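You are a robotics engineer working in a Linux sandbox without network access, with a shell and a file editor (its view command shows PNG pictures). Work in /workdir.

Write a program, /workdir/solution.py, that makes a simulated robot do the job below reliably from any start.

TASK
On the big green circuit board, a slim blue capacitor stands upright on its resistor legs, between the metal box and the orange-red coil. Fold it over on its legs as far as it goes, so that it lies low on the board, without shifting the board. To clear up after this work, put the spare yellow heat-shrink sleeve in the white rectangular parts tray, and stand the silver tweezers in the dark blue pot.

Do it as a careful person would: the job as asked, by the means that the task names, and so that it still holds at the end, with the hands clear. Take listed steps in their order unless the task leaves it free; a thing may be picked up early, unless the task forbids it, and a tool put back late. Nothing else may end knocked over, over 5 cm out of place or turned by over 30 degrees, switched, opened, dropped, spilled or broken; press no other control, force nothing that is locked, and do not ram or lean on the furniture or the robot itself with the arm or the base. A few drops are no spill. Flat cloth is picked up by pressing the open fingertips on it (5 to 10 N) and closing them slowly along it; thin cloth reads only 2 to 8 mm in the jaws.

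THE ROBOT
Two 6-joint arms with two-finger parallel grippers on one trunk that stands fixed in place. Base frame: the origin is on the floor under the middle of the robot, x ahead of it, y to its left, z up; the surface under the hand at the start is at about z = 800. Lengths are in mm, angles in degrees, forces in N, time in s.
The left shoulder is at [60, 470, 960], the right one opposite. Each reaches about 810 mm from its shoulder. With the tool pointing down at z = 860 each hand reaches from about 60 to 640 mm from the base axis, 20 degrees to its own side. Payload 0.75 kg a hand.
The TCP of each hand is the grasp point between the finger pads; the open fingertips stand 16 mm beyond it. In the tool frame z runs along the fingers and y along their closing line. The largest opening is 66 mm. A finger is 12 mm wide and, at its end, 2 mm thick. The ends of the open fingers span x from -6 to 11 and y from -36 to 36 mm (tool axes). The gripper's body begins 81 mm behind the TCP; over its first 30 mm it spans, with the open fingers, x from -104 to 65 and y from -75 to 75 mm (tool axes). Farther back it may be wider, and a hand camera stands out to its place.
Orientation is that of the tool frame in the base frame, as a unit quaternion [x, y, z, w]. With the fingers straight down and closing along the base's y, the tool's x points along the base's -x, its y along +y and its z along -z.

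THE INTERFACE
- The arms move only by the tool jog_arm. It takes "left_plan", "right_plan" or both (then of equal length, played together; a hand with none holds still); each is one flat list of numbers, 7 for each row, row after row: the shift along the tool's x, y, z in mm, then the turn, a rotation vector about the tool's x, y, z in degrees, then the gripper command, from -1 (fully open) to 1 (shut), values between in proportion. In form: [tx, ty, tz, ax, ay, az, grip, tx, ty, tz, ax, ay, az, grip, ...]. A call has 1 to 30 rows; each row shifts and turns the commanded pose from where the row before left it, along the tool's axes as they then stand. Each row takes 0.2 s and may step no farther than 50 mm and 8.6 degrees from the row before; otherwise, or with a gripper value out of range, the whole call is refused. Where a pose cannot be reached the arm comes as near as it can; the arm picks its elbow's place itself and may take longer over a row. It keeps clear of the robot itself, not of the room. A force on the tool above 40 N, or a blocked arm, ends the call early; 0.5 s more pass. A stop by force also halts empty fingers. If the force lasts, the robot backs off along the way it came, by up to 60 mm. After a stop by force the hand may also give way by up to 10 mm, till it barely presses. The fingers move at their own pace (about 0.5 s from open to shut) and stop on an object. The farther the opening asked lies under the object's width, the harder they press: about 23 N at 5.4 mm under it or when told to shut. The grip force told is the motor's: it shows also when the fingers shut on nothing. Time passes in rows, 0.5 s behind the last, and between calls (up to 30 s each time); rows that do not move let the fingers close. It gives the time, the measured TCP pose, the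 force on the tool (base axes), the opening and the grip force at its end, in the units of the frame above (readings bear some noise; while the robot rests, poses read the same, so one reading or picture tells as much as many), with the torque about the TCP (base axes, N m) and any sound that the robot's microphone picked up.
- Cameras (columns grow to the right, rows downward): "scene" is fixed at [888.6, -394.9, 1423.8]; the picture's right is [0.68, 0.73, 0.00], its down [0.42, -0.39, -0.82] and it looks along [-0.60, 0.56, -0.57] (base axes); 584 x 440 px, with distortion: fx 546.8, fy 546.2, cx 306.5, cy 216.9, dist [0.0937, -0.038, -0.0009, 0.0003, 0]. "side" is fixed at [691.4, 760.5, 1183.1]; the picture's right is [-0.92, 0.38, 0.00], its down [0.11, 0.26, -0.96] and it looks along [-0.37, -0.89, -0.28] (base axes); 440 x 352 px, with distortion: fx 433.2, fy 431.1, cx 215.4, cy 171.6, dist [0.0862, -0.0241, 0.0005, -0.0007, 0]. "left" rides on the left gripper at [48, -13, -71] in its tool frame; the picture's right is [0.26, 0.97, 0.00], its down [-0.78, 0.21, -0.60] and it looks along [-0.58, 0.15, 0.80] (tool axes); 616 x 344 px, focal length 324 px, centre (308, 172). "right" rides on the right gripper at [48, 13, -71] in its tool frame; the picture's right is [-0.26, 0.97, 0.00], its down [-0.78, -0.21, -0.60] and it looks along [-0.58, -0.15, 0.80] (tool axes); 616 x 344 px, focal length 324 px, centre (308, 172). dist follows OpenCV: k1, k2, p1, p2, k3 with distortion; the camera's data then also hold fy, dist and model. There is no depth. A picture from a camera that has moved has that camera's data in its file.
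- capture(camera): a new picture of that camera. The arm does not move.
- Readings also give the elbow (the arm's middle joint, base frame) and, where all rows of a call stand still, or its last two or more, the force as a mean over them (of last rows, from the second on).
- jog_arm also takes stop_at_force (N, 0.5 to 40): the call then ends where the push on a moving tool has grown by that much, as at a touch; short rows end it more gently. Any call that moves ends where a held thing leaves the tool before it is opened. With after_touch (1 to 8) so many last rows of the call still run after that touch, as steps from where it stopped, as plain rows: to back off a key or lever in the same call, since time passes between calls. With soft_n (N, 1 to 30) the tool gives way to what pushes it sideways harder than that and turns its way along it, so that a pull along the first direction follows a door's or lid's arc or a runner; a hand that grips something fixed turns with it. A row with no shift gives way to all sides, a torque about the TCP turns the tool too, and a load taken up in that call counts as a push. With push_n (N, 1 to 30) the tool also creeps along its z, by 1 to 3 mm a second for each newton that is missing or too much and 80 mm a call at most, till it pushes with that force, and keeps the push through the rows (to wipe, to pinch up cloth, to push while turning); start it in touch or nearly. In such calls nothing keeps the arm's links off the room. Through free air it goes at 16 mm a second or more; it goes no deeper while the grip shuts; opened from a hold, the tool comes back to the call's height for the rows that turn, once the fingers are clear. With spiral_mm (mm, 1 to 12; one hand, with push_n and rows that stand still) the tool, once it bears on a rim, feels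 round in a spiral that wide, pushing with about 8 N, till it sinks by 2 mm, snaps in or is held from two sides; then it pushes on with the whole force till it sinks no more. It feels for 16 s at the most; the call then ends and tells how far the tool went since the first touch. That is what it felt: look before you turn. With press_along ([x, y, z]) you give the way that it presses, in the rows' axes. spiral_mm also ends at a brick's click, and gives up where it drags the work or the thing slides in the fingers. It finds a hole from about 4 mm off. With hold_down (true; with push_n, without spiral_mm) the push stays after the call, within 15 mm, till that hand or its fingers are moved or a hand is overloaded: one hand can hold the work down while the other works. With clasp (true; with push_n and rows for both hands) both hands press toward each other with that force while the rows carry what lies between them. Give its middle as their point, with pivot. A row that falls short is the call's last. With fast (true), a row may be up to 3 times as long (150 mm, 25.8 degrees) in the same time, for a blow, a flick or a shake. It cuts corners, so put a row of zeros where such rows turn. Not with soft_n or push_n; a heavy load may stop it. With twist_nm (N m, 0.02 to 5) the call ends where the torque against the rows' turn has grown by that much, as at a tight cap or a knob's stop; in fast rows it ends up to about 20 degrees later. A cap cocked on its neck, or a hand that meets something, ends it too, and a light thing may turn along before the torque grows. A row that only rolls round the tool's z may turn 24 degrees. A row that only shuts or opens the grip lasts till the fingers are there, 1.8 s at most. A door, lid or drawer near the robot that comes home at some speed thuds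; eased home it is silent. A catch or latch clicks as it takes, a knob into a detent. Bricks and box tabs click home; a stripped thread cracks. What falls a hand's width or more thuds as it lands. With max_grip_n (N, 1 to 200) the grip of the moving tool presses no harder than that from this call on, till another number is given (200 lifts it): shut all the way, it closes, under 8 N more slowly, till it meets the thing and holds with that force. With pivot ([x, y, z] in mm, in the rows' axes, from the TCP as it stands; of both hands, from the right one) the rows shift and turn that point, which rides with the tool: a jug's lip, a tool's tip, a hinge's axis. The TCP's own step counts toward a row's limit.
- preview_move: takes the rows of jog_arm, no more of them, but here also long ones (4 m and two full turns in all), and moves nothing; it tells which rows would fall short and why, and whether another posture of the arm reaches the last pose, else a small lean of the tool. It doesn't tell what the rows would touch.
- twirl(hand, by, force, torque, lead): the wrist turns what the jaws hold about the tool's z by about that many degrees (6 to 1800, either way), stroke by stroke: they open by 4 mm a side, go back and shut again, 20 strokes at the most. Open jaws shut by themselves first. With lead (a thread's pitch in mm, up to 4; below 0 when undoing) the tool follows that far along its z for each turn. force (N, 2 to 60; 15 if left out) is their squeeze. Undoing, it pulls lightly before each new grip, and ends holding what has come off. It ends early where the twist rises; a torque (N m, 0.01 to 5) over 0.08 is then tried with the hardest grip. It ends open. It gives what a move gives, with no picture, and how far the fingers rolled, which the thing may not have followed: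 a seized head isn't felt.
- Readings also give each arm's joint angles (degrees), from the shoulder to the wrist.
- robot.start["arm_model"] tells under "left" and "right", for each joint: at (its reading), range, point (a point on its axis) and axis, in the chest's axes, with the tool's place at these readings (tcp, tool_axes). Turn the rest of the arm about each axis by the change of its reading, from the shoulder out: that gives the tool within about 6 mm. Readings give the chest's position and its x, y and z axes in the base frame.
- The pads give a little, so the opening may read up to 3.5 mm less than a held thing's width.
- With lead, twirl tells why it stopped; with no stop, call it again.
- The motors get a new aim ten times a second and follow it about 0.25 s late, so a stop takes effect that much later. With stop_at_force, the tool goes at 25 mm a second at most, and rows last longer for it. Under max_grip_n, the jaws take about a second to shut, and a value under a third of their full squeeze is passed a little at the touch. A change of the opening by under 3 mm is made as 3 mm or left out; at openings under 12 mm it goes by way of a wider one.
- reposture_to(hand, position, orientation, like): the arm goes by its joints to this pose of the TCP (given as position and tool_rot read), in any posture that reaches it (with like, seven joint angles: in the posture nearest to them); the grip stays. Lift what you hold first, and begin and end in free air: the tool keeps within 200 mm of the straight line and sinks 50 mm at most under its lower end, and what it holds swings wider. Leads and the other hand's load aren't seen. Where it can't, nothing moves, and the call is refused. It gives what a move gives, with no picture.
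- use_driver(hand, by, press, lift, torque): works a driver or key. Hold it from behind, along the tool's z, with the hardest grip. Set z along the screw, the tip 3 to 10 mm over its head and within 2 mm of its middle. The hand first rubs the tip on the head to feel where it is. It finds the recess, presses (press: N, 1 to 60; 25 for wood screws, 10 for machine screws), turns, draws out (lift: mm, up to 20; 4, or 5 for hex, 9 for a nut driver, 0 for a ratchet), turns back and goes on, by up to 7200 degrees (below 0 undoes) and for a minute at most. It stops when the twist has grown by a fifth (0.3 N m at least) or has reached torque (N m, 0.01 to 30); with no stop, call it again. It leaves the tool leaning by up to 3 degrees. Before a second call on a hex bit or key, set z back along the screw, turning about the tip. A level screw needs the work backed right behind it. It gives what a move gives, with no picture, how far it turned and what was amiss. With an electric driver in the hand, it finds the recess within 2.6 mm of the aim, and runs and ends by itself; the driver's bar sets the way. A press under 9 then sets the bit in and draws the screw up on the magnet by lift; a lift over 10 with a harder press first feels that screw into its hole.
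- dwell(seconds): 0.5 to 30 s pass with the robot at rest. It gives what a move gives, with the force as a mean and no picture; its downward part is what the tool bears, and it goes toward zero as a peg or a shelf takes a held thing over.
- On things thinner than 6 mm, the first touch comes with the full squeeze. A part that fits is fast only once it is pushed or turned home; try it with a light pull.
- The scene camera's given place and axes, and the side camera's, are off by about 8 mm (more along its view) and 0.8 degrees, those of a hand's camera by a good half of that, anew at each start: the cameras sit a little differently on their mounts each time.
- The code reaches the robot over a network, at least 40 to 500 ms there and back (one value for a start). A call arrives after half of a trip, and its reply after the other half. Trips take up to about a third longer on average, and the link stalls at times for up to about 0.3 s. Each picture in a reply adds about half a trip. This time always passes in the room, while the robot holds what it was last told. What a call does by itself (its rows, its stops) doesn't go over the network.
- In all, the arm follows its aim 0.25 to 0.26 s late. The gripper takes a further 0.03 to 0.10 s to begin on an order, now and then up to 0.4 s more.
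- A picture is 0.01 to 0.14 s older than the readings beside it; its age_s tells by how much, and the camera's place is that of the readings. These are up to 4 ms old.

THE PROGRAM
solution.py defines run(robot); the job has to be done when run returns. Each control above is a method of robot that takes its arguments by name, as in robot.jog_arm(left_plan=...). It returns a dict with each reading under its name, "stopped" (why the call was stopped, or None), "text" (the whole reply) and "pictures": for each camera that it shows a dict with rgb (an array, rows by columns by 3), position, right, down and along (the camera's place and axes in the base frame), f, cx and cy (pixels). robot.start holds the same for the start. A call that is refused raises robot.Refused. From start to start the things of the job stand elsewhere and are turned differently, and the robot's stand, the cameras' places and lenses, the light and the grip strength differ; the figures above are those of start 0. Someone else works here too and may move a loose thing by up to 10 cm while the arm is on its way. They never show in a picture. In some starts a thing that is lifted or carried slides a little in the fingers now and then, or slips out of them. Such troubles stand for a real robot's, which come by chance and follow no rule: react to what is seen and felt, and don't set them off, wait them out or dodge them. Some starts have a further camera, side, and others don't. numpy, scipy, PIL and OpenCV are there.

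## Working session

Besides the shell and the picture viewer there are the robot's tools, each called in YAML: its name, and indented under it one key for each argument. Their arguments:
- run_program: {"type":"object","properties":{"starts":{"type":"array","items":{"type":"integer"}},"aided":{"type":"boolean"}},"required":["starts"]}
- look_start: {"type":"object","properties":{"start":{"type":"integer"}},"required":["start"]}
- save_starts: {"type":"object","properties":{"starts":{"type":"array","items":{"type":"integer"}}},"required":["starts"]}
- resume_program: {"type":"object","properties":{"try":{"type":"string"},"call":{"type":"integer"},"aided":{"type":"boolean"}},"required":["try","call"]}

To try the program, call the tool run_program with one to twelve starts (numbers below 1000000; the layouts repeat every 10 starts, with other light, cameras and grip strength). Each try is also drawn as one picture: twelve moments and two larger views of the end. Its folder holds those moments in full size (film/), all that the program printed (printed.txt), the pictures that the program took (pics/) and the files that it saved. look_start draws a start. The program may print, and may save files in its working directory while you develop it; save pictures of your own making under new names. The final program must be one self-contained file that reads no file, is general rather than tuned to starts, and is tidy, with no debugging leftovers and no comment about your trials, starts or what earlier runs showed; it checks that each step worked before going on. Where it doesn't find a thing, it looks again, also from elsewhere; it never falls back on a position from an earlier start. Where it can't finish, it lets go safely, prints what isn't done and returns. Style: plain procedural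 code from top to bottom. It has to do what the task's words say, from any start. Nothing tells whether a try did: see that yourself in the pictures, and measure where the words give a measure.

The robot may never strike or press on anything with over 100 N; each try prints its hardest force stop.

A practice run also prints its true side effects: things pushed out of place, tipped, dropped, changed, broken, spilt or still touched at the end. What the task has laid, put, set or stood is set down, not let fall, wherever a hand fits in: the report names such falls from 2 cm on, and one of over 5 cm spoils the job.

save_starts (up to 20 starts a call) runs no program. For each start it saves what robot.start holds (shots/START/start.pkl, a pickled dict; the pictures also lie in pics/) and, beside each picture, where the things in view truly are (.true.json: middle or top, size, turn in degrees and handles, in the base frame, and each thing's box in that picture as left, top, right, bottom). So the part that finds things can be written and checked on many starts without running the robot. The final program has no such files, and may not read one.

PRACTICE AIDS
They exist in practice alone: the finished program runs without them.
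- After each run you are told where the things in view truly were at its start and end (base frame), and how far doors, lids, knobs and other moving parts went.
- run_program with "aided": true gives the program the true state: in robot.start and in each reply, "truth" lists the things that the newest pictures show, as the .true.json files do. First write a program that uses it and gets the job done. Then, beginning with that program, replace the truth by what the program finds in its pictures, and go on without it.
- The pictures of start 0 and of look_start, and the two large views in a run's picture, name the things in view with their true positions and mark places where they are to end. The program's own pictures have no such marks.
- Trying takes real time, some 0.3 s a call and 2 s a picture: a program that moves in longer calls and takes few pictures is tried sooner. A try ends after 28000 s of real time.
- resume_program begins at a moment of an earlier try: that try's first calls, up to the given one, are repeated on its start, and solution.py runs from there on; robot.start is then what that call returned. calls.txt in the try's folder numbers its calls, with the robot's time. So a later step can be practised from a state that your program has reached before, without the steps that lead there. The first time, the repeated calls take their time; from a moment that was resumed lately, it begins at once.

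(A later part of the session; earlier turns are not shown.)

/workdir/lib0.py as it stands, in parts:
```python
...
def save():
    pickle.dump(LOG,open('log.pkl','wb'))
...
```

run_program:
  starts: [40,41,42,43,44,45,46,47,48,49]

```text
start 40: the program ran to its end; ended at 339 s after 146 calls; force stops 0; side effects: none; picture: runs/051_start40/film.png
truly, at the start (base frame, mm): upright blue capacitor middle [663.0, 161.0, 824.0], turned to -0.0 degrees (shut 0.0, open 68.0); wide heat-shrink sleeve middle [410.0, 270.0, 803.0], turned -90.0 degrees; white parts tray top [380.0, 150.0, 803.0], turned -90.0 degrees; curved tweezers middle [358.0, 31.0, 801.0], turned 173.0 degrees; tool pot middle [443.0, -106.0, 840.0], turned 17.0 degrees; tweezers leaf middle [358.0, 31.0, 805.0], turned to 5.0 degrees (shut 5.0, open 0.0); cement resistor middle [362.0, 150.0, 806.0], turned -96.0 degrees; one-amp ceramic fuse middle [416.0, 166.0, 806.0], turned -90.0 degrees; cement resistor middle [386.0, 150.0, 806.0], turned -82.0 degrees; white parts tray middle [380.0, 150.0, 807.0], turned -90.0 degrees; two-amp ceramic fuse middle [410.0, 136.0, 806.0], turned -70.0 degrees; fine heat-shrink sleeve middle [510.0, -2.0, 803.0], turned -15.0 degrees; wide heat-shrink sleeve middle [534.0, -72.0, 805.0], turned -80.0 degrees; thin heat-shrink sleeve middle [538.0, -2.0, 803.0], turned -70.0 degrees; flux brush middle [559.0, 395.0, 807.0], turned -28.0 degrees; solid-core audio wire middle [580.0, -122.0, 803.0], turned -90.0 degrees
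truly, at the end (base frame, mm): upright blue capacitor middle [680.0, 160.0, 813.0], turned to 68.0 degrees (shut 0.0, open 68.0); wide heat-shrink sleeve middle [370.0, 124.0, 806.0], turned -87.0 degrees; white parts tray top [380.0, 152.0, 803.0], turned -90.0 degrees; curved tweezers middle [452.0, -114.0, 851.0], turned -64.0 degrees; tool pot middle [443.0, -106.0, 840.0], turned 17.0 degrees; flux brush middle [559.0, 395.0, 807.0], turned -28.0 degrees; iron cord middle [599.0, -400.0, 806.0]; block battery middle [593.0, -566.0, 808.0], turned 105.0 degrees; one-amp ceramic fuse middle [416.0, 167.0, 806.0], turned -90.0 degrees; cement resistor middle [362.0, 150.0, 806.0], turned -97.0 degrees; cement resistor middle [386.0, 151.0, 806.0], turned -82.0 degrees; white parts tray middle [380.0, 152.0, 807.0], turned -90.0 degrees; solvent dish middle [650.0, 435.0, 815.0], turned -90.0 degrees; red test lead middle [546.0, -688.0, 806.0]; test cartridge middle [546.0, -240.0, 809.0], turned -90.0 degrees; two-amp ceramic fuse middle [410.0, 137.0, 806.0], turned -70.0 degrees
truly, parts that move: upright blue capacitor turns from 0 (shut) to 68 (open) degrees: -0 at the start, -0 to 68 on the way, 68 at the end; tweezers leaf turns from 5 (shut) to 0 (open) degrees: 5 at the start, 4.7 to 5 on the way, 5 at the end; phase trimmer wheel turns from -130 (shut) to 130 (open) degrees: -0 at the start, -0 to -0 on the way, 0 at the end; hue trimmer wheel turns from -130 (shut) to 130 (open) degrees: -0 at the start, -0 to -0 on the way, 0 at the end; channel switch slides from 0 (shut) to 5 (open) mm: 0 at the start, 0 to 0.1 on the way, 0.1 at the end; board power switch slides from 0 (shut) to 6 (open) mm: 0 at the start, 0 to 0 on the way, 0 at the end; reset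 button slides from 0 (shut) to 2 (open) mm: -0 at the start, -0 to -0 on the way, -0 at the end
Done: fold the capacitor over
Done: put the sleeve in the tray
Done: stand the tweezers in the pot

start 41: the program ran to its end; ended at 299 s after 137 calls; force stops 0; side effects: none; picture: runs/051_start41/film.png
truly, at the start (base frame, mm): upright blue capacitor middle [663.0, 161.0, 824.0], turned to -0.0 degrees (shut 0.0, open 68.0); wide heat-shrink sleeve middle [410.0, 270.0, 803.0], turned -90.0 degrees; white parts tray top [380.0, 150.0, 803.0], turned -90.0 degrees; curved tweezers middle [336.0, 26.0, 801.0], turned -164.0 degrees; tool pot middle [374.0, -86.0, 840.0], turned -68.0 degrees; cement resistor middle [362.0, 150.0, 806.0], turned -96.0 degrees; cement resistor middle [386.0, 150.0, 806.0], turned -82.0 degrees; white parts tray middle [380.0, 150.0, 807.0], turned -90.0 degrees; one-amp ceramic fuse middle [416.0, 166.0, 806.0], turned -90.0 degrees; two-amp ceramic fuse middle [410.0, 136.0, 806.0], turned -70.0 degrees; tweezers leaf middle [335.0, 26.0, 805.0], turned to 5.0 degrees (shut 5.0, open 0.0); video chip middle [609.0, 172.0, 811.0], turned -90.0 degrees; wide heat-shrink sleeve middle [534.0, -72.0, 805.0], turned -80.0 degrees; flux brush middle [559.0, 395.0, 807.0], turned -28.0 degrees; thin heat-shrink sleeve middle [538.0, -2.0, 803.0], turned -70.0 degrees; phase trimmer wheel middle [636.0, 100.0, 810.0], turned to -0.0 degrees (shut -130.0, open 130.0)
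truly, at the end (base frame, mm): upright blue capacitor middle [679.0, 161.0, 813.0], turned to 68.0 degrees (shut 0.0, open 68.0); wide heat-shrink sleeve middle [343.0, 163.0, 806.0], turned 166.0 degrees; white parts tray top [377.0, 151.0, 803.0], turned -90.0 degrees; curved tweezers middle [378.0, -91.0, 849.0], turned -69.0 degrees; tool pot middle [374.0, -86.0, 840.0], turned -68.0 degrees; flux brush middle [559.0, 395.0, 807.0], turned -28.0 degrees; iron cord middle [599.0, -400.0, 806.0]; block battery middle [593.0, -566.0, 808.0], turned 105.0 degrees; one-amp ceramic fuse middle [414.0, 167.0, 806.0], turned -90.0 degrees; cement resistor middle [360.0, 151.0, 806.0], turned -96.0 degrees; cement resistor middle [384.0, 151.0, 806.0], turned -82.0 degrees; white parts tray middle [377.0, 151.0, 807.0], turned -90.0 degrees; red test lead middle [546.0, -688.0, 806.0]; test cartridge middle [546.0, -240.0, 809.0], turned -90.0 degrees; two-amp ceramic fuse middle [408.0, 137.0, 806.0], turned -70.0 degrees; tweezers leaf middle [374.0, -93.0, 848.0], turned to 5.0 degrees (shut 5.0, open 0.0)
truly, parts that move: upright blue capacitor turns from 0 (shut) to 68 (open) degrees: -0 at the start, -0 to 68 on the way, 68 at the end; tweezers leaf turns from 5 (shut) to 0 (open) degrees: 5 at the start, 4.5 to 5 on the way, 5 at the end; phase trimmer wheel turns from -130 (shut) to 130 (open) degrees: -0 at the start, -0 to -0 on the way, 0 at the end; hue trimmer wheel turns from -130 (shut) to 130 (open) degrees: -0 at the start, -0 to -0 on the way, 0 at the end; channel switch slides from 0 (shut) to 5 (open) mm: 0 at the start, 0 to 0 on the way, 0 at the end; board power switch slides from 0 (shut) to 6 (open) mm: 0 at the start, 0 to 0 on the way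, 0 at the end; reset button slides from 0 (shut) to 2 (open) mm: -0 at the start, -0 to -0 on the way, -0 at the end
Done: fold the capacitor over
Done: put the sleeve in the tray
Done: stand the tweezers in the pot

start 42: the program ran to its end; ended at 423 s after 191 calls; force stops 0; side effects: none; picture: runs/051_start42/film.png
truly, at the start (base frame, mm): upright blue capacitor middle [663.0, 111.0, 824.0], turned to -0.0 degrees (shut 0.0, open 68.0); wide heat-shrink sleeve middle [410.0, 220.0, 803.0], turned -90.0 degrees; white parts tray top [380.0, 100.0, 803.0], turned -90.0 degrees; curved tweezers middle [403.0, -45.0, 801.0], turned 18.0 degrees; tool pot middle [406.0, -245.0, 840.0], turned -177.0 degrees; cement resistor middle [362.0, 100.0, 806.0], turned -96.0 degrees; cement resistor middle [386.0, 100.0, 806.0], turned -82.0 degrees; white parts tray middle [380.0, 100.0, 807.0], turned -90.0 degrees; one-amp ceramic fuse middle [416.0, 116.0, 806.0], turned -90.0 degrees; two-amp ceramic fuse middle [410.0, 86.0, 806.0], turned -70.0 degrees; tweezers leaf middle [404.0, -45.0, 805.0], turned to 5.0 degrees (shut 5.0, open 0.0); wide heat-shrink sleeve middle [534.0, -122.0, 805.0], turned -80.0 degrees; thin heat-shrink sleeve middle [538.0, -52.0, 803.0], turned -70.0 degrees; video chip middle [609.0, 122.0, 811.0], turned -90.0 degrees; solid-core audio wire middle [580.0, -172.0, 803.0], turned -90.0 degrees; flux brush middle [559.0, 345.0, 807.0], turned -28.0 degrees
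truly, at the end (base frame, mm): upright blue capacitor middle [679.0, 110.0, 813.0], turned to 68.0 degrees (shut 0.0, open 68.0); wide heat-shrink sleeve middle [345.0, 118.0, 806.0], turned 163.0 degrees; white parts tray top [380.0, 100.0, 803.0], turned -90.0 degrees; curved tweezers middle [409.0, -239.0, 849.0], turned 29.0 degrees; tool pot middle [406.0, -245.0, 840.0], turned -177.0 degrees; tweezers leaf middle [411.0, -243.0, 848.0], turned to 5.0 degrees (shut 5.0, open 0.0); iron cord middle [599.0, -450.0, 806.0]; test cartridge middle [546.0, -290.0, 809.0], turned -90.0 degrees; block battery middle [593.0, -616.0, 808.0], turned 105.0 degrees; flux brush middle [559.0, 345.0, 807.0], turned -28.0 degrees; red test lead middle [546.0, -738.0, 806.0]; wand cable middle [648.0, 539.0, 807.0]; block battery middle [668.0, -585.0, 808.0], turned 80.0 degrees; soldering iron middle [722.0, -470.0, 840.0], turned -90.0 degrees; solvent dish middle [650.0, 385.0, 815.0], turned -90.0 degrees; video upgrade board middle [618.0, -250.0, 804.0], turned -90.0 degrees
truly, parts that move: upright blue capacitor turns from 0 (shut) to 68 (open) degrees: -0 at the start, -0 to 68 on the way, 68 at the end; tweezers leaf turns from 5 (shut) to 0 (open) degrees: 5 at the start, 4.7 to 5 on the way, 5 at the end; phase trimmer wheel turns from -130 (shut) to 130 (open) degrees: -0 at the start, -0 to -0 on the way, 0 at the end; hue trimmer wheel turns from -130 (shut) to 130 (open) degrees: -0 at the start, -0 to -0 on the way, 0 at the end; channel switch slides from 0 (shut) to 5 (open) mm: 0 at the start, 0 to 0 on the way, 0 at the end; board power switch slides from 0 (shut) to 6 (open) mm: 0 at the start, 0 to 0 on the way, 0 at the end; reset button slides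 from 0 (shut) to 2 (open) mm: -0 at the start, -0 to -0 on the way, -0 at the end; tubing box lid turns from 0 (shut) to 110 (open) degrees: -0 at the start, -0 to -0 on the way, -0 at the end
Done: fold the capacitor over
Done: put the sleeve in the tray
Done: stand the tweezers in the pot

start 43: the program ran to its end; ended at 420 s after 181 calls; force stops 0; side effects: none; picture: runs/051_start43/film.png
truly, at the start (base frame, mm): upright blue capacitor middle [663.0, 161.0, 824.0], turned to -0.0 degrees (shut 0.0, open 68.0); wide heat-shrink sleeve middle [410.0, 270.0, 803.0], turned -90.0 degrees; white parts tray top [380.0, 150.0, 803.0], turned -90.0 degrees; curved tweezers middle [302.0, 24.0, 801.0], turned -131.0 degrees; tool pot middle [424.0, 44.0, 840.0], turned 168.0 degrees; tweezers leaf middle [302.0, 24.0, 805.0], turned to 5.0 degrees (shut 5.0, open 0.0); one-amp ceramic fuse middle [416.0, 166.0, 806.0], turned -90.0 degrees; flux brush middle [559.0, 395.0, 807.0], turned -28.0 degrees; cement resistor middle [386.0, 150.0, 806.0], turned -82.0 degrees; cement resistor middle [362.0, 150.0, 806.0], turned -96.0 degrees; white parts tray middle [380.0, 150.0, 807.0], turned -90.0 degrees; two-amp ceramic fuse middle [410.0, 136.0, 806.0], turned -70.0 degrees; wide heat-shrink sleeve middle [534.0, -72.0, 805.0], turned -80.0 degrees; thin heat-shrink sleeve middle [538.0, -2.0, 803.0], turned -70.0 degrees; solvent dish middle [650.0, 435.0, 815.0], turned -90.0 degrees; video chip middle [609.0, 172.0, 811.0], turned -90.0 degrees
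truly, at the end (base frame, mm): upright blue capacitor middle [679.0, 160.0, 813.0], turned to 68.0 degrees (shut 0.0, open 68.0); wide heat-shrink sleeve middle [346.0, 138.0, 806.0], turned -173.0 degrees; white parts tray top [380.0, 149.0, 803.0], turned -90.0 degrees; curved tweezers middle [422.0, 39.0, 849.0], turned -75.0 degrees; tool pot middle [425.0, 47.0, 840.0], turned 169.0 degrees; flux brush middle [559.0, 395.0, 807.0], turned -28.0 degrees; block battery middle [593.0, -565.0, 808.0], turned 105.0 degrees; iron cord middle [599.0, -400.0, 806.0]; red test lead middle [547.0, -688.0, 806.0]; test cartridge middle [546.0, -240.0, 809.0], turned -90.0 degrees; one-amp ceramic fuse middle [416.0, 165.0, 806.0], turned -90.0 degrees; cement resistor middle [362.0, 150.0, 806.0], turned -96.0 degrees; black test lead middle [579.0, -700.0, 809.0]; cement resistor middle [386.0, 149.0, 806.0], turned -82.0 degrees; white parts tray middle [380.0, 149.0, 807.0], turned -90.0 degrees; block battery middle [668.0, -535.0, 808.0], turned 80.0 degrees
truly, parts that move: upright blue capacitor turns from 0 (shut) to 68 (open) degrees: -0 at the start, -0 to 68 on the way, 68 at the end; tweezers leaf turns from 5 (shut) to 0 (open) degrees: 5 at the start, 4.6 to 5 on the way, 5 at the end; phase trimmer wheel turns from -130 (shut) to 130 (open) degrees: -0 at the start, -0 to -0 on the way, 0 at the end; hue trimmer wheel turns from -130 (shut) to 130 (open) degrees: -0 at the start, -0 to -0 on the way, 0 at the end; board power switch slides from 0 (shut) to 6 (open) mm: 0 at the start, 0 to 0 on the way, 0 at the end; channel switch slides from 0 (shut) to 5 (open) mm: 0 at the start, 0 to 0 on the way, 0 at the end; reset button slides from 0 (shut)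 to 2 (open) mm: -0 at the start, -0 to -0 on the way, -0 at the end
Done: fold the capacitor over
Done: put the sleeve in the tray
Done: stand the tweezers in the pot

start 44: the program ran to its end; ended at 333 s after 139 calls; force stops 0; side effects: none; picture: runs/051_start44/film.png
truly, at the start (base frame, mm): upright blue capacitor middle [663.0, 211.0, 824.0], turned to -0.0 degrees (shut 0.0, open 68.0); wide heat-shrink sleeve middle [410.0, 320.0, 803.0], turned -90.0 degrees; white parts tray top [380.0, 200.0, 803.0], turned -90.0 degrees; curved tweezers middle [363.0, 93.0, 801.0], turned 153.0 degrees; tool pot middle [357.0, -18.0, 840.0], turned 47.0 degrees; tweezers leaf middle [363.0, 93.0, 805.0], turned to 5.0 degrees (shut 5.0, open 0.0); cement resistor middle [362.0, 200.0, 806.0], turned -96.0 degrees; cement resistor middle [386.0, 200.0, 806.0], turned -82.0 degrees; wide heat-shrink sleeve middle [534.0, -22.0, 805.0], turned -80.0 degrees; white parts tray middle [380.0, 200.0, 807.0], turned -90.0 degrees; two-amp ceramic fuse middle [410.0, 186.0, 806.0], turned -70.0 degrees; one-amp ceramic fuse middle [416.0, 216.0, 806.0], turned -90.0 degrees; thin heat-shrink sleeve middle [538.0, 48.0, 803.0], turned -70.0 degrees; solid-core audio wire middle [581.0, -72.0, 803.0], turned -90.0 degrees; test cartridge middle [546.0, -190.0, 809.0], turned -90.0 degrees; board power switch middle [612.0, 6.0, 816.0], slid to 0.0 (shut 0.0, open 6.0)
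truly, at the end (base frame, mm): upright blue capacitor middle [680.0, 211.0, 813.0], turned to 68.0 degrees (shut 0.0, open 68.0); wide heat-shrink sleeve middle [360.0, 177.0, 806.0], turned -94.0 degrees; white parts tray top [382.0, 199.0, 803.0], turned -91.0 degrees; curved tweezers middle [366.0, -20.0, 849.0], turned -62.0 degrees; tool pot middle [357.0, -18.0, 840.0], turned 47.0 degrees; flux brush middle [559.0, 445.0, 807.0], turned -28.0 degrees; one-amp ceramic fuse middle [418.0, 216.0, 806.0], turned -90.0 degrees; cement resistor middle [365.0, 202.0, 806.0], turned -98.0 degrees; cement resistor middle [388.0, 200.0, 806.0], turned -82.0 degrees; white parts tray middle [382.0, 199.0, 807.0], turned -91.0 degrees; block battery middle [593.0, -515.0, 808.0], turned 105.0 degrees; red test lead middle [547.0, -638.0, 806.0]; two-amp ceramic fuse middle [412.0, 186.0, 806.0], turned -71.0 degrees; iron cord middle [599.0, -350.0, 806.0]; solvent dish middle [650.0, 485.0, 815.0], turned -90.0 degrees; black test lead middle [579.0, -650.0, 809.0]
truly, parts that move: upright blue capacitor turns from 0 (shut) to 68 (open) degrees: -0 at the start, -0 to 68 on the way, 68 at the end; tweezers leaf turns from 5 (shut) to 0 (open) degrees: 5 at the start, 4.8 to 5 on the way, 5 at the end; board power switch slides from 0 (shut) to 6 (open) mm: 0 at the start, 0 to 0 on the way, 0 at the end; phase trimmer wheel turns from -130 (shut) to 130 (open) degrees: -0 at the start, -0 to -0 on the way, -0 at the end; hue trimmer wheel turns from -130 (shut) to 130 (open) degrees: -0 at the start, -0 to -0 on the way, -0 at the end; channel switch slides from 0 (shut) to 5 (open) mm: 0 at the start, 0 to 0 on the way, 0 at the end; reset button slides from 0 (shut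) to 2 (open) mm: -0 at the start, -0 to -0 on the way, -0 at the end
Done: fold the capacitor over
Done: put the sleeve in the tray
Done: stand the tweezers in the pot

start 45: the program ran to its end; ended at 317 s after 141 calls; force stops 0; side effects: none; picture: runs/051_start45/film.png
truly, at the start (base frame, mm): upright blue capacitor middle [663.0, 161.0, 824.0], turned to -0.0 degrees (shut 0.0, open 68.0); wide heat-shrink sleeve middle [410.0, 270.0, 803.0], turned -90.0 degrees; white parts tray top [380.0, 150.0, 803.0], turned -90.0 degrees; curved tweezers middle [361.0, -8.0, 801.0], turned 170.0 degrees; tool pot middle [328.0, -119.0, 840.0], turned -137.0 degrees; tweezers leaf middle [362.0, -8.0, 805.0], turned to 5.0 degrees (shut 5.0, open 0.0); one-amp ceramic fuse middle [416.0, 166.0, 806.0], turned -90.0 degrees; cement resistor middle [386.0, 150.0, 806.0], turned -82.0 degrees; cement resistor middle [362.0, 150.0, 806.0], turned -96.0 degrees; white parts tray middle [380.0, 150.0, 807.0], turned -90.0 degrees; two-amp ceramic fuse middle [410.0, 136.0, 806.0], turned -70.0 degrees; flux brush middle [559.0, 395.0, 807.0], turned -28.0 degrees; video chip middle [609.0, 172.0, 811.0], turned -90.0 degrees; solvent dish middle [650.0, 435.0, 815.0], turned -90.0 degrees; wide heat-shrink sleeve middle [534.0, -72.0, 805.0], turned -80.0 degrees; thin heat-shrink sleeve middle [538.0, -2.0, 803.0], turned -70.0 degrees
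truly, at the end (base frame, mm): upright blue capacitor middle [679.0, 160.0, 813.0], turned to 68.0 degrees (shut 0.0, open 68.0); wide heat-shrink sleeve middle [345.0, 166.0, 806.0], turned 161.0 degrees; white parts tray top [377.0, 151.0, 803.0], turned -90.0 degrees; curved tweezers middle [331.0, -129.0, 851.0], turned -59.0 degrees; tool pot middle [328.0, -119.0, 840.0], turned -137.0 degrees; flux brush middle [559.0, 395.0, 807.0], turned -28.0 degrees; block battery middle [593.0, -566.0, 808.0], turned 105.0 degrees; iron cord middle [599.0, -400.0, 806.0]; red test lead middle [546.0, -688.0, 806.0]; cement resistor middle [360.0, 150.0, 806.0], turned -96.0 degrees; tweezers leaf middle [330.0, -126.0, 854.0], turned to 5.0 degrees (shut 5.0, open 0.0); cement resistor middle [383.0, 151.0, 806.0], turned -81.0 degrees; white parts tray middle [377.0, 151.0, 807.0], turned -90.0 degrees; test cartridge middle [546.0, -240.0, 809.0], turned -90.0 degrees; solvent dish middle [650.0, 435.0, 815.0], turned -90.0 degrees; black test lead middle [579.0, -700.0, 809.0]
truly, parts that move: upright blue capacitor turns from 0 (shut) to 68 (open) degrees: -0 at the start, -0 to 68 on the way, 68 at the end; tweezers leaf turns from 5 (shut) to 0 (open) degrees: 5 at the start, 5 to 5 on the way, 5 at the end; phase trimmer wheel turns from -130 (shut) to 130 (open) degrees: -0 at the start, -0 to -0 on the way, 0 at the end; hue trimmer wheel turns from -130 (shut) to 130 (open) degrees: -0 at the start, -0 to -0 on the way, 0 at the end; channel switch slides from 0 (shut) to 5 (open) mm: 0 at the start, 0 to 0 on the way, 0 at the end; board power switch slides from 0 (shut) to 6 (open) mm: 0 at the start, 0 to 0 on the way, 0 at the end; reset button slides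 from 0 (shut) to 2 (open) mm: -0 at the start, -0 to -0 on the way, -0 at the end
Done: fold the capacitor over
Done: put the sleeve in the tray
Done: stand the tweezers in the pot

start 46: the program ran to its end; ended at 333 s after 154 calls; force stops 0; side effects: none; picture: runs/051_start46/film.png
truly, at the start (base frame, mm): upright blue capacitor middle [663.0, 161.0, 824.0], turned to -0.0 degrees (shut 0.0, open 68.0); wide heat-shrink sleeve middle [410.0, 270.0, 803.0], turned -90.0 degrees; white parts tray top [380.0, 150.0, 803.0], turned -90.0 degrees; curved tweezers middle [347.0, -10.0, 801.0], turned -104.0 degrees; tool pot middle [388.0, -204.0, 840.0], turned 54.0 degrees; tweezers leaf middle [347.0, -10.0, 805.0], turned to 5.0 degrees (shut 5.0, open 0.0); cement resistor middle [362.0, 150.0, 806.0], turned -96.0 degrees; cement resistor middle [386.0, 150.0, 806.0], turned -82.0 degrees; white parts tray middle [380.0, 150.0, 807.0], turned -90.0 degrees; one-amp ceramic fuse middle [416.0, 166.0, 806.0], turned -90.0 degrees; two-amp ceramic fuse middle [410.0, 136.0, 806.0], turned -70.0 degrees; wide heat-shrink sleeve middle [534.0, -72.0, 805.0], turned -80.0 degrees; thin heat-shrink sleeve middle [538.0, -2.0, 803.0], turned -70.0 degrees; solid-core audio wire middle [581.0, -122.0, 803.0], turned -90.0 degrees; processor chip middle [600.0, 8.0, 811.0], turned -90.0 degrees; board power switch middle [612.0, -44.0, 816.0], slid to 0.0 (shut 0.0, open 6.0)
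truly, at the end (base frame, mm): upright blue capacitor middle [680.0, 160.0, 813.0], turned to 68.0 degrees (shut 0.0, open 68.0); wide heat-shrink sleeve middle [347.0, 161.0, 806.0], turned 165.0 degrees; white parts tray top [377.0, 150.0, 803.0], turned -90.0 degrees; curved tweezers middle [412.0, -182.0, 864.0], turned 72.0 degrees; tool pot middle [388.0, -204.0, 840.0], turned 53.0 degrees; tweezers leaf middle [409.0, -185.0, 865.0], turned to 5.0 degrees (shut 5.0, open 0.0); flux brush middle [559.0, 395.0, 807.0], turned -28.0 degrees; iron cord middle [599.0, -400.0, 806.0]; block battery middle [593.0, -565.0, 808.0], turned 105.0 degrees; test cartridge middle [546.0, -240.0, 809.0], turned -90.0 degrees; red test lead middle [547.0, -688.0, 806.0]; one-amp ceramic fuse middle [414.0, 166.0, 806.0], turned -92.0 degrees; white parts tray middle [377.0, 150.0, 807.0], turned -90.0 degrees; cement resistor middle [386.0, 149.0, 806.0], turned -82.0 degrees; cement resistor middle [371.0, 146.0, 806.0], turned -101.0 degrees; solvent dish middle [650.0, 435.0, 815.0], turned -90.0 degrees
truly, parts that move: upright blue capacitor turns from 0 (shut) to 68 (open) degrees: -0 at the start, -0 to 68 on the way, 68 at the end; tweezers leaf turns from 5 (shut) to 0 (open) degrees: 5 at the start, 4.8 to 5 on the way, 5 at the end; board power switch slides from 0 (shut) to 6 (open) mm: 0 at the start, 0 to 0 on the way, 0 at the end; phase trimmer wheel turns from -130 (shut) to 130 (open) degrees: -0 at the start, -0 to -0 on the way, -0 at the end; hue trimmer wheel turns from -130 (shut) to 130 (open) degrees: -0 at the start, -0 to -0 on the way, -0 at the end; channel switch slides from 0 (shut) to 5 (open) mm: 0 at the start, 0 to 0 on the way, 0 at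 the end; reset button slides from 0 (shut) to 2 (open) mm: -0 at the start, -0 to -0 on the way, -0 at the end
Done: fold the capacitor over
Done: put the sleeve in the tray
Done: stand the tweezers in the pot

start 47: the program ran to its end; ended at 419 s after 182 calls; force stops 0; side effects: none; picture: runs/051_start47/film.png
truly, at the start (base frame, mm): upright blue capacitor middle [663.0, 111.0, 824.0], turned to -0.0 degrees (shut 0.0, open 68.0); wide heat-shrink sleeve middle [410.0, 220.0, 803.0], turned -90.0 degrees; white parts tray top [380.0, 100.0, 803.0], turned -90.0 degrees; curved tweezers middle [299.0, 35.0, 801.0], turned 91.0 degrees; tool pot middle [348.0, -247.0, 840.0], turned 53.0 degrees; tweezers leaf middle [299.0, 35.0, 805.0], turned to 5.0 degrees (shut 5.0, open 0.0); cement resistor middle [362.0, 100.0, 806.0], turned -96.0 degrees; cement resistor middle [386.0, 100.0, 806.0], turned -82.0 degrees; white parts tray middle [380.0, 100.0, 807.0], turned -90.0 degrees; two-amp ceramic fuse middle [410.0, 86.0, 806.0], turned -70.0 degrees; one-amp ceramic fuse middle [416.0, 116.0, 806.0], turned -90.0 degrees; thin heat-shrink sleeve middle [538.0, -52.0, 803.0], turned -70.0 degrees; wide heat-shrink sleeve middle [534.0, -122.0, 805.0], turned -80.0 degrees; processor chip middle [599.0, -42.0, 811.0], turned -90.0 degrees; solid-core audio wire middle [580.0, -172.0, 803.0], turned -90.0 degrees; board power switch middle [612.0, -94.0, 816.0], slid to 0.0 (shut 0.0, open 6.0)
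truly, at the end (base frame, mm): upright blue capacitor middle [679.0, 110.0, 813.0], turned to 68.0 degrees (shut 0.0, open 68.0); wide heat-shrink sleeve middle [343.0, 87.0, 806.0], turned -172.0 degrees; white parts tray top [378.0, 99.0, 803.0], turned -90.0 degrees; curved tweezers middle [370.0, -226.0, 864.0], turned 50.0 degrees; tool pot middle [348.0, -247.0, 840.0], turned 53.0 degrees; tweezers leaf middle [367.0, -228.0, 864.0], turned to 5.0 degrees (shut 5.0, open 0.0); iron cord middle [599.0, -450.0, 806.0]; flux brush middle [559.0, 345.0, 807.0], turned -28.0 degrees; test cartridge middle [545.0, -291.0, 809.0], turned -90.0 degrees; block battery middle [593.0, -616.0, 808.0], turned 105.0 degrees; wand cable middle [648.0, 539.0, 807.0]; solvent dish middle [650.0, 385.0, 815.0], turned -90.0 degrees; red test lead middle [546.0, -738.0, 806.0]; block battery middle [668.0, -585.0, 808.0], turned 80.0 degrees; soldering iron middle [722.0, -470.0, 840.0], turned -90.0 degrees; video upgrade board middle [617.0, -251.0, 804.0], turned -90.0 degrees
truly, parts that move: upright blue capacitor turns from 0 (shut) to 68 (open) degrees: -0 at the start, -0 to 68 on the way, 68 at the end; tweezers leaf turns from 5 (shut) to 0 (open) degrees: 5 at the start, 4.7 to 5 on the way, 5 at the end; board power switch slides from 0 (shut) to 6 (open) mm: 0 at the start, 0 to 0 on the way, 0 at the end; phase trimmer wheel turns from -130 (shut) to 130 (open) degrees: -0 at the start, -0 to -0 on the way, 0 at the end; hue trimmer wheel turns from -130 (shut) to 130 (open) degrees: -0 at the start, -0 to -0 on the way, 0 at the end; channel switch slides from 0 (shut) to 5 (open) mm: 0 at the start, 0 to 0 on the way, 0 at the end; reset button slides from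 0 (shut) to 2 (open) mm: -0 at the start, -0 to -0 on the way, -0 at the end
Done: fold the capacitor over
Done: put the sleeve in the tray
Done: stand the tweezers in the pot

start 48: the program ran to its end; ended at 327 s after 150 calls; force stops 0; side effects: none; picture: runs/051_start48/film.png
truly, at the start (base frame, mm): upright blue capacitor middle [663.0, 161.0, 824.0], turned to -0.0 degrees (shut 0.0, open 68.0); wide heat-shrink sleeve middle [410.0, 270.0, 803.0], turned -90.0 degrees; white parts tray top [380.0, 150.0, 803.0], turned -90.0 degrees; curved tweezers middle [316.0, 3.0, 801.0], turned -100.0 degrees; tool pot middle [438.0, -191.0, 840.0], turned -26.0 degrees; tweezers leaf middle [316.0, 3.0, 805.0], turned to 5.0 degrees (shut 5.0, open 0.0); cement resistor middle [362.0, 150.0, 806.0], turned -96.0 degrees; cement resistor middle [386.0, 150.0, 806.0], turned -82.0 degrees; white parts tray middle [380.0, 150.0, 807.0], turned -90.0 degrees; one-amp ceramic fuse middle [416.0, 166.0, 806.0], turned -90.0 degrees; two-amp ceramic fuse middle [410.0, 136.0, 806.0], turned -70.0 degrees; wide heat-shrink sleeve middle [534.0, -72.0, 805.0], turned -80.0 degrees; thin heat-shrink sleeve middle [538.0, -2.0, 803.0], turned -70.0 degrees; solid-core audio wire middle [580.0, -122.0, 803.0], turned -90.0 degrees; test cartridge middle [546.0, -240.0, 809.0], turned -90.0 degrees; processor chip middle [600.0, 8.0, 811.0], turned -90.0 degrees
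truly, at the end (base frame, mm): upright blue capacitor middle [680.0, 160.0, 813.0], turned to 68.0 degrees (shut 0.0, open 68.0); wide heat-shrink sleeve middle [357.0, 125.0, 806.0], turned -98.0 degrees; white parts tray top [381.0, 152.0, 803.0], turned -90.0 degrees; curved tweezers middle [445.0, -184.0, 851.0], turned 42.0 degrees; tool pot middle [438.0, -191.0, 840.0], turned -26.0 degrees; flux brush middle [559.0, 395.0, 807.0], turned -28.0 degrees; tweezers leaf middle [443.0, -186.0, 854.0], turned to 5.0 degrees (shut 5.0, open 0.0); block battery middle [593.0, -566.0, 808.0], turned 105.0 degrees; iron cord middle [599.0, -400.0, 806.0]; red test lead middle [546.0, -688.0, 806.0]; one-amp ceramic fuse middle [417.0, 167.0, 806.0], turned -90.0 degrees; cement resistor middle [363.0, 151.0, 806.0], turned -95.0 degrees; test cartridge middle [546.0, -240.0, 809.0], turned -90.0 degrees; white parts tray middle [381.0, 152.0, 807.0], turned -90.0 degrees; cement resistor middle [387.0, 151.0, 806.0], turned -82.0 degrees; solvent dish middle [650.0, 435.0, 815.0], turned -90.0 degrees
truly, parts that move: upright blue capacitor turns from 0 (shut) to 68 (open) degrees: -0 at the start, -0 to 68 on the way, 68 at the end; tweezers leaf turns from 5 (shut) to 0 (open) degrees: 5 at the start, 4.4 to 5 on the way, 5 at the end; phase trimmer wheel turns from -130 (shut) to 130 (open) degrees: -0 at the start, -0 to -0 on the way, -0 at the end; hue trimmer wheel turns from -130 (shut) to 130 (open) degrees: -0 at the start, -0 to -0 on the way, -0 at the end; channel switch slides from 0 (shut) to 5 (open) mm: 0 at the start, 0 to 0 on the way, 0 at the end; board power switch slides from 0 (shut) to 6 (open) mm: 0 at the start, 0 to 0 on the way, 0 at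 the end; reset button slides from 0 (shut) to 2 (open) mm: -0 at the start, -0 to -0 on the way, -0 at the end
Done: fold the capacitor over
Done: put the sleeve in the tray
Done: stand the tweezers in the pot

start 49: the program ran to its end; ended at 370 s after 166 calls; force stops 0; side effects: none; picture: runs/051_start49/film.png
truly, at the start (base frame, mm): upright blue capacitor middle [663.0, 161.0, 824.0], turned to -0.0 degrees (shut 0.0, open 68.0); wide heat-shrink sleeve middle [410.0, 270.0, 803.0], turned -90.0 degrees; white parts tray top [380.0, 150.0, 803.0], turned -90.0 degrees; curved tweezers middle [471.0, 101.0, 801.0], turned -95.0 degrees; tool pot middle [434.0, -123.0, 840.0], turned 92.0 degrees; cement resistor middle [362.0, 150.0, 806.0], turned -96.0 degrees; cement resistor middle [386.0, 150.0, 806.0], turned -82.0 degrees; white parts tray middle [380.0, 150.0, 807.0], turned -90.0 degrees; one-amp ceramic fuse middle [416.0, 166.0, 806.0], turned -90.0 degrees; two-amp ceramic fuse middle [410.0, 136.0, 806.0], turned -70.0 degrees; tweezers leaf middle [471.0, 101.0, 805.0], turned to 5.0 degrees (shut 5.0, open 0.0); wide heat-shrink sleeve middle [534.0, -72.0, 805.0], turned -80.0 degrees; thin heat-shrink sleeve middle [538.0, -2.0, 803.0], turned -70.0 degrees; solid-core audio wire middle [580.0, -122.0, 803.0], turned -90.0 degrees; test cartridge middle [546.0, -240.0, 809.0], turned -90.0 degrees; processor chip middle [600.0, 8.0, 811.0], turned -90.0 degrees
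truly, at the end (base frame, mm): upright blue capacitor middle [680.0, 161.0, 813.0], turned to 68.0 degrees (shut 0.0, open 68.0); wide heat-shrink sleeve middle [342.0, 163.0, 806.0], turned 175.0 degrees; white parts tray top [377.0, 149.0, 803.0], turned -90.0 degrees; curved tweezers middle [443.0, -119.0, 849.0], turned -26.0 degrees; tool pot middle [434.0, -123.0, 840.0], turned 92.0 degrees; flux brush middle [559.0, 395.0, 807.0], turned -28.0 degrees; iron cord middle [599.0, -400.0, 806.0]; block battery middle [593.0, -566.0, 808.0], turned 105.0 degrees; one-amp ceramic fuse middle [414.0, 165.0, 806.0], turned -90.0 degrees; red test lead middle [546.0, -688.0, 806.0]; cement resistor middle [361.0, 149.0, 806.0], turned -96.0 degrees; cement resistor middle [385.0, 149.0, 806.0], turned -82.0 degrees; white parts tray middle [377.0, 149.0, 807.0], turned -90.0 degrees; solvent dish middle [650.0, 435.0, 815.0], turned -90.0 degrees; test cartridge middle [546.0, -240.0, 809.0], turned -90.0 degrees; two-amp ceramic fuse middle [408.0, 135.0, 806.0], turned -70.0 degrees
truly, parts that move: upright blue capacitor turns from 0 (shut) to 68 (open) degrees: -0 at the start, -0 to 68 on the way, 68 at the end; tweezers leaf turns from 5 (shut) to 0 (open) degrees: 5 at the start, 5 to 5 on the way, 5 at the end; phase trimmer wheel turns from -130 (shut) to 130 (open) degrees: -0 at the start, -0 to -0 on the way, 0 at the end; hue trimmer wheel turns from -130 (shut) to 130 (open) degrees: -0 at the start, -0 to -0 on the way, 0 at the end; channel switch slides from 0 (shut) to 5 (open) mm: 0 at the start, 0 to 0.1 on the way, 0.1 at the end; board power switch slides from 0 (shut) to 6 (open) mm: 0 at the start, 0 to 0 on the way, 0 at the end; reset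 button slides from 0 (shut) to 2 (open) mm: -0 at the start, -0 to -0 on the way, -0 at the end
Done: fold the capacitor over
Done: put the sleeve in the tray
Done: stand the tweezers in the pot
```

```bash
cd /workdir && python - <<'EOF'
import numpy as np,glob,cv2
from PIL import Image
ims=[]
for s in range(40,50):
    f=sorted(glob.glob('runs/051_start%d/pics/*left.png'%s)+glob.glob('runs/051_start%d/pics/*right.png'%s))[-1]
    im=np.array(Image.open(f).convert('RGB'))[52:292,188:428].copy();cv2.putText(im,str(s),(4,18),0,0.6,(255,0,0),2);ims.append(im)
Image.fromarray(np.vstack([np.hstack(ims[:5]),np.hstack(ims[5:])])).save('v/a.png')
EOF
```

```text
(no output)
```

View /workdir/v/a.png

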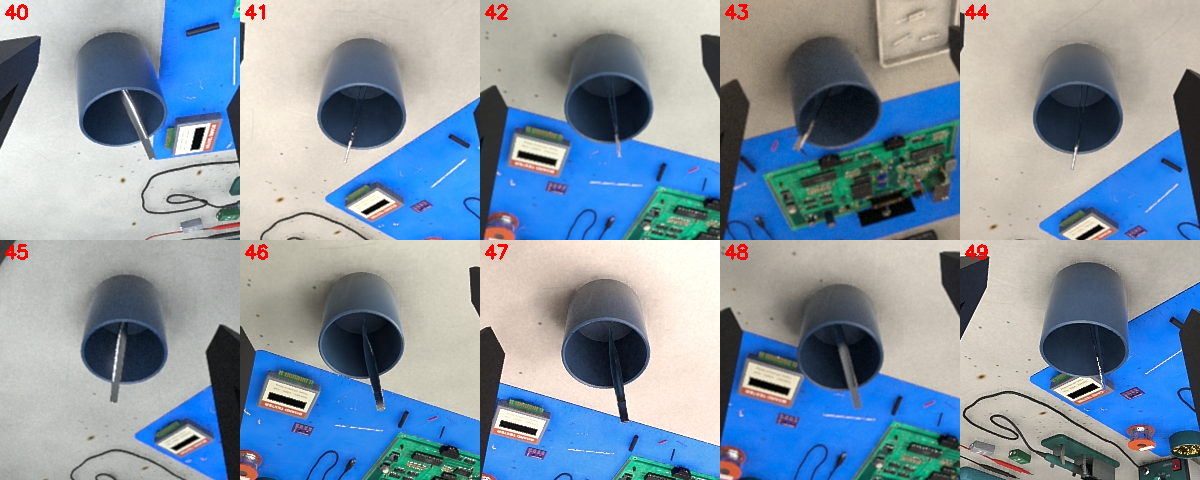

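```bash
cd /workdir && ls runs/051_start43/pics | grep png | sed 's/.png//;s/_left/L/;s/_right/R/;s/_scene/s/;s/_side/d/' | tr '\n' ' '; echo; ls runs/047_start33/pics | grep png | sed 's/.png//;s/_left/L/;s/_right/R/;s/_scene/s/;s/_side/d/' | tr '\n' ' '; python - <<'EOF'
import numpy as np,glob,cv2
from PIL import Image
fs=sorted(glob.glob('runs/051_start43/pics/*left.png')+glob.glob('runs/051_start43/pics/*right.png'))[-20:]
ims=[]
for f in fs:
    im=cv2.resize(np.array(Image.open(f).convert('RGB')),None,fx=0.42,fy=0.42,interpolation=cv2.INTER_AREA);cv2.putText(im,f.split('/')[-1][:5],(4,16),0,0.5,(255,0,0),2);ims.append(im)
Image.fromarray(np.vstack([np.hstack(ims[k:k+5]) for k in range(0,20,5)])).save('v/a.png')
EOF
```

```text
000L 000R 000s 000d 001s 002d 006L 009L 011L 014L 017L 019L 022L 025s 026d 029R 031R 034R 036R 039s 040d 043R 048R 054L 073L 076L 078L 081s 082d 084L 085s 087s 088d 090L 093L 094s 096s 098s 099L 109s 119L 120s 122L 124L 125s 127L 128s 130s 131d 133L 136s 138s 140s 141L 151s 161L 162s 164L 165s 167L 172R 173s 175R 176s 178R 181s 183s 184R 195s 204R 207R 209R 
000L 000R 000s 000d 001s 002d 006L 009L 011L 014L 017L 019L 022L 025s 026d 029R 031R 034R 036R 039s 040d 043R 048R 054L 073L 076L 078L 081s 082d 084L 085s 087s 088d 090L 093L 094s 096s 098s 099L 109s 119L 120s 122L 124L 125s 127L 128s 130s 131d 133L 136s 138s 139L 150s 159L 
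```

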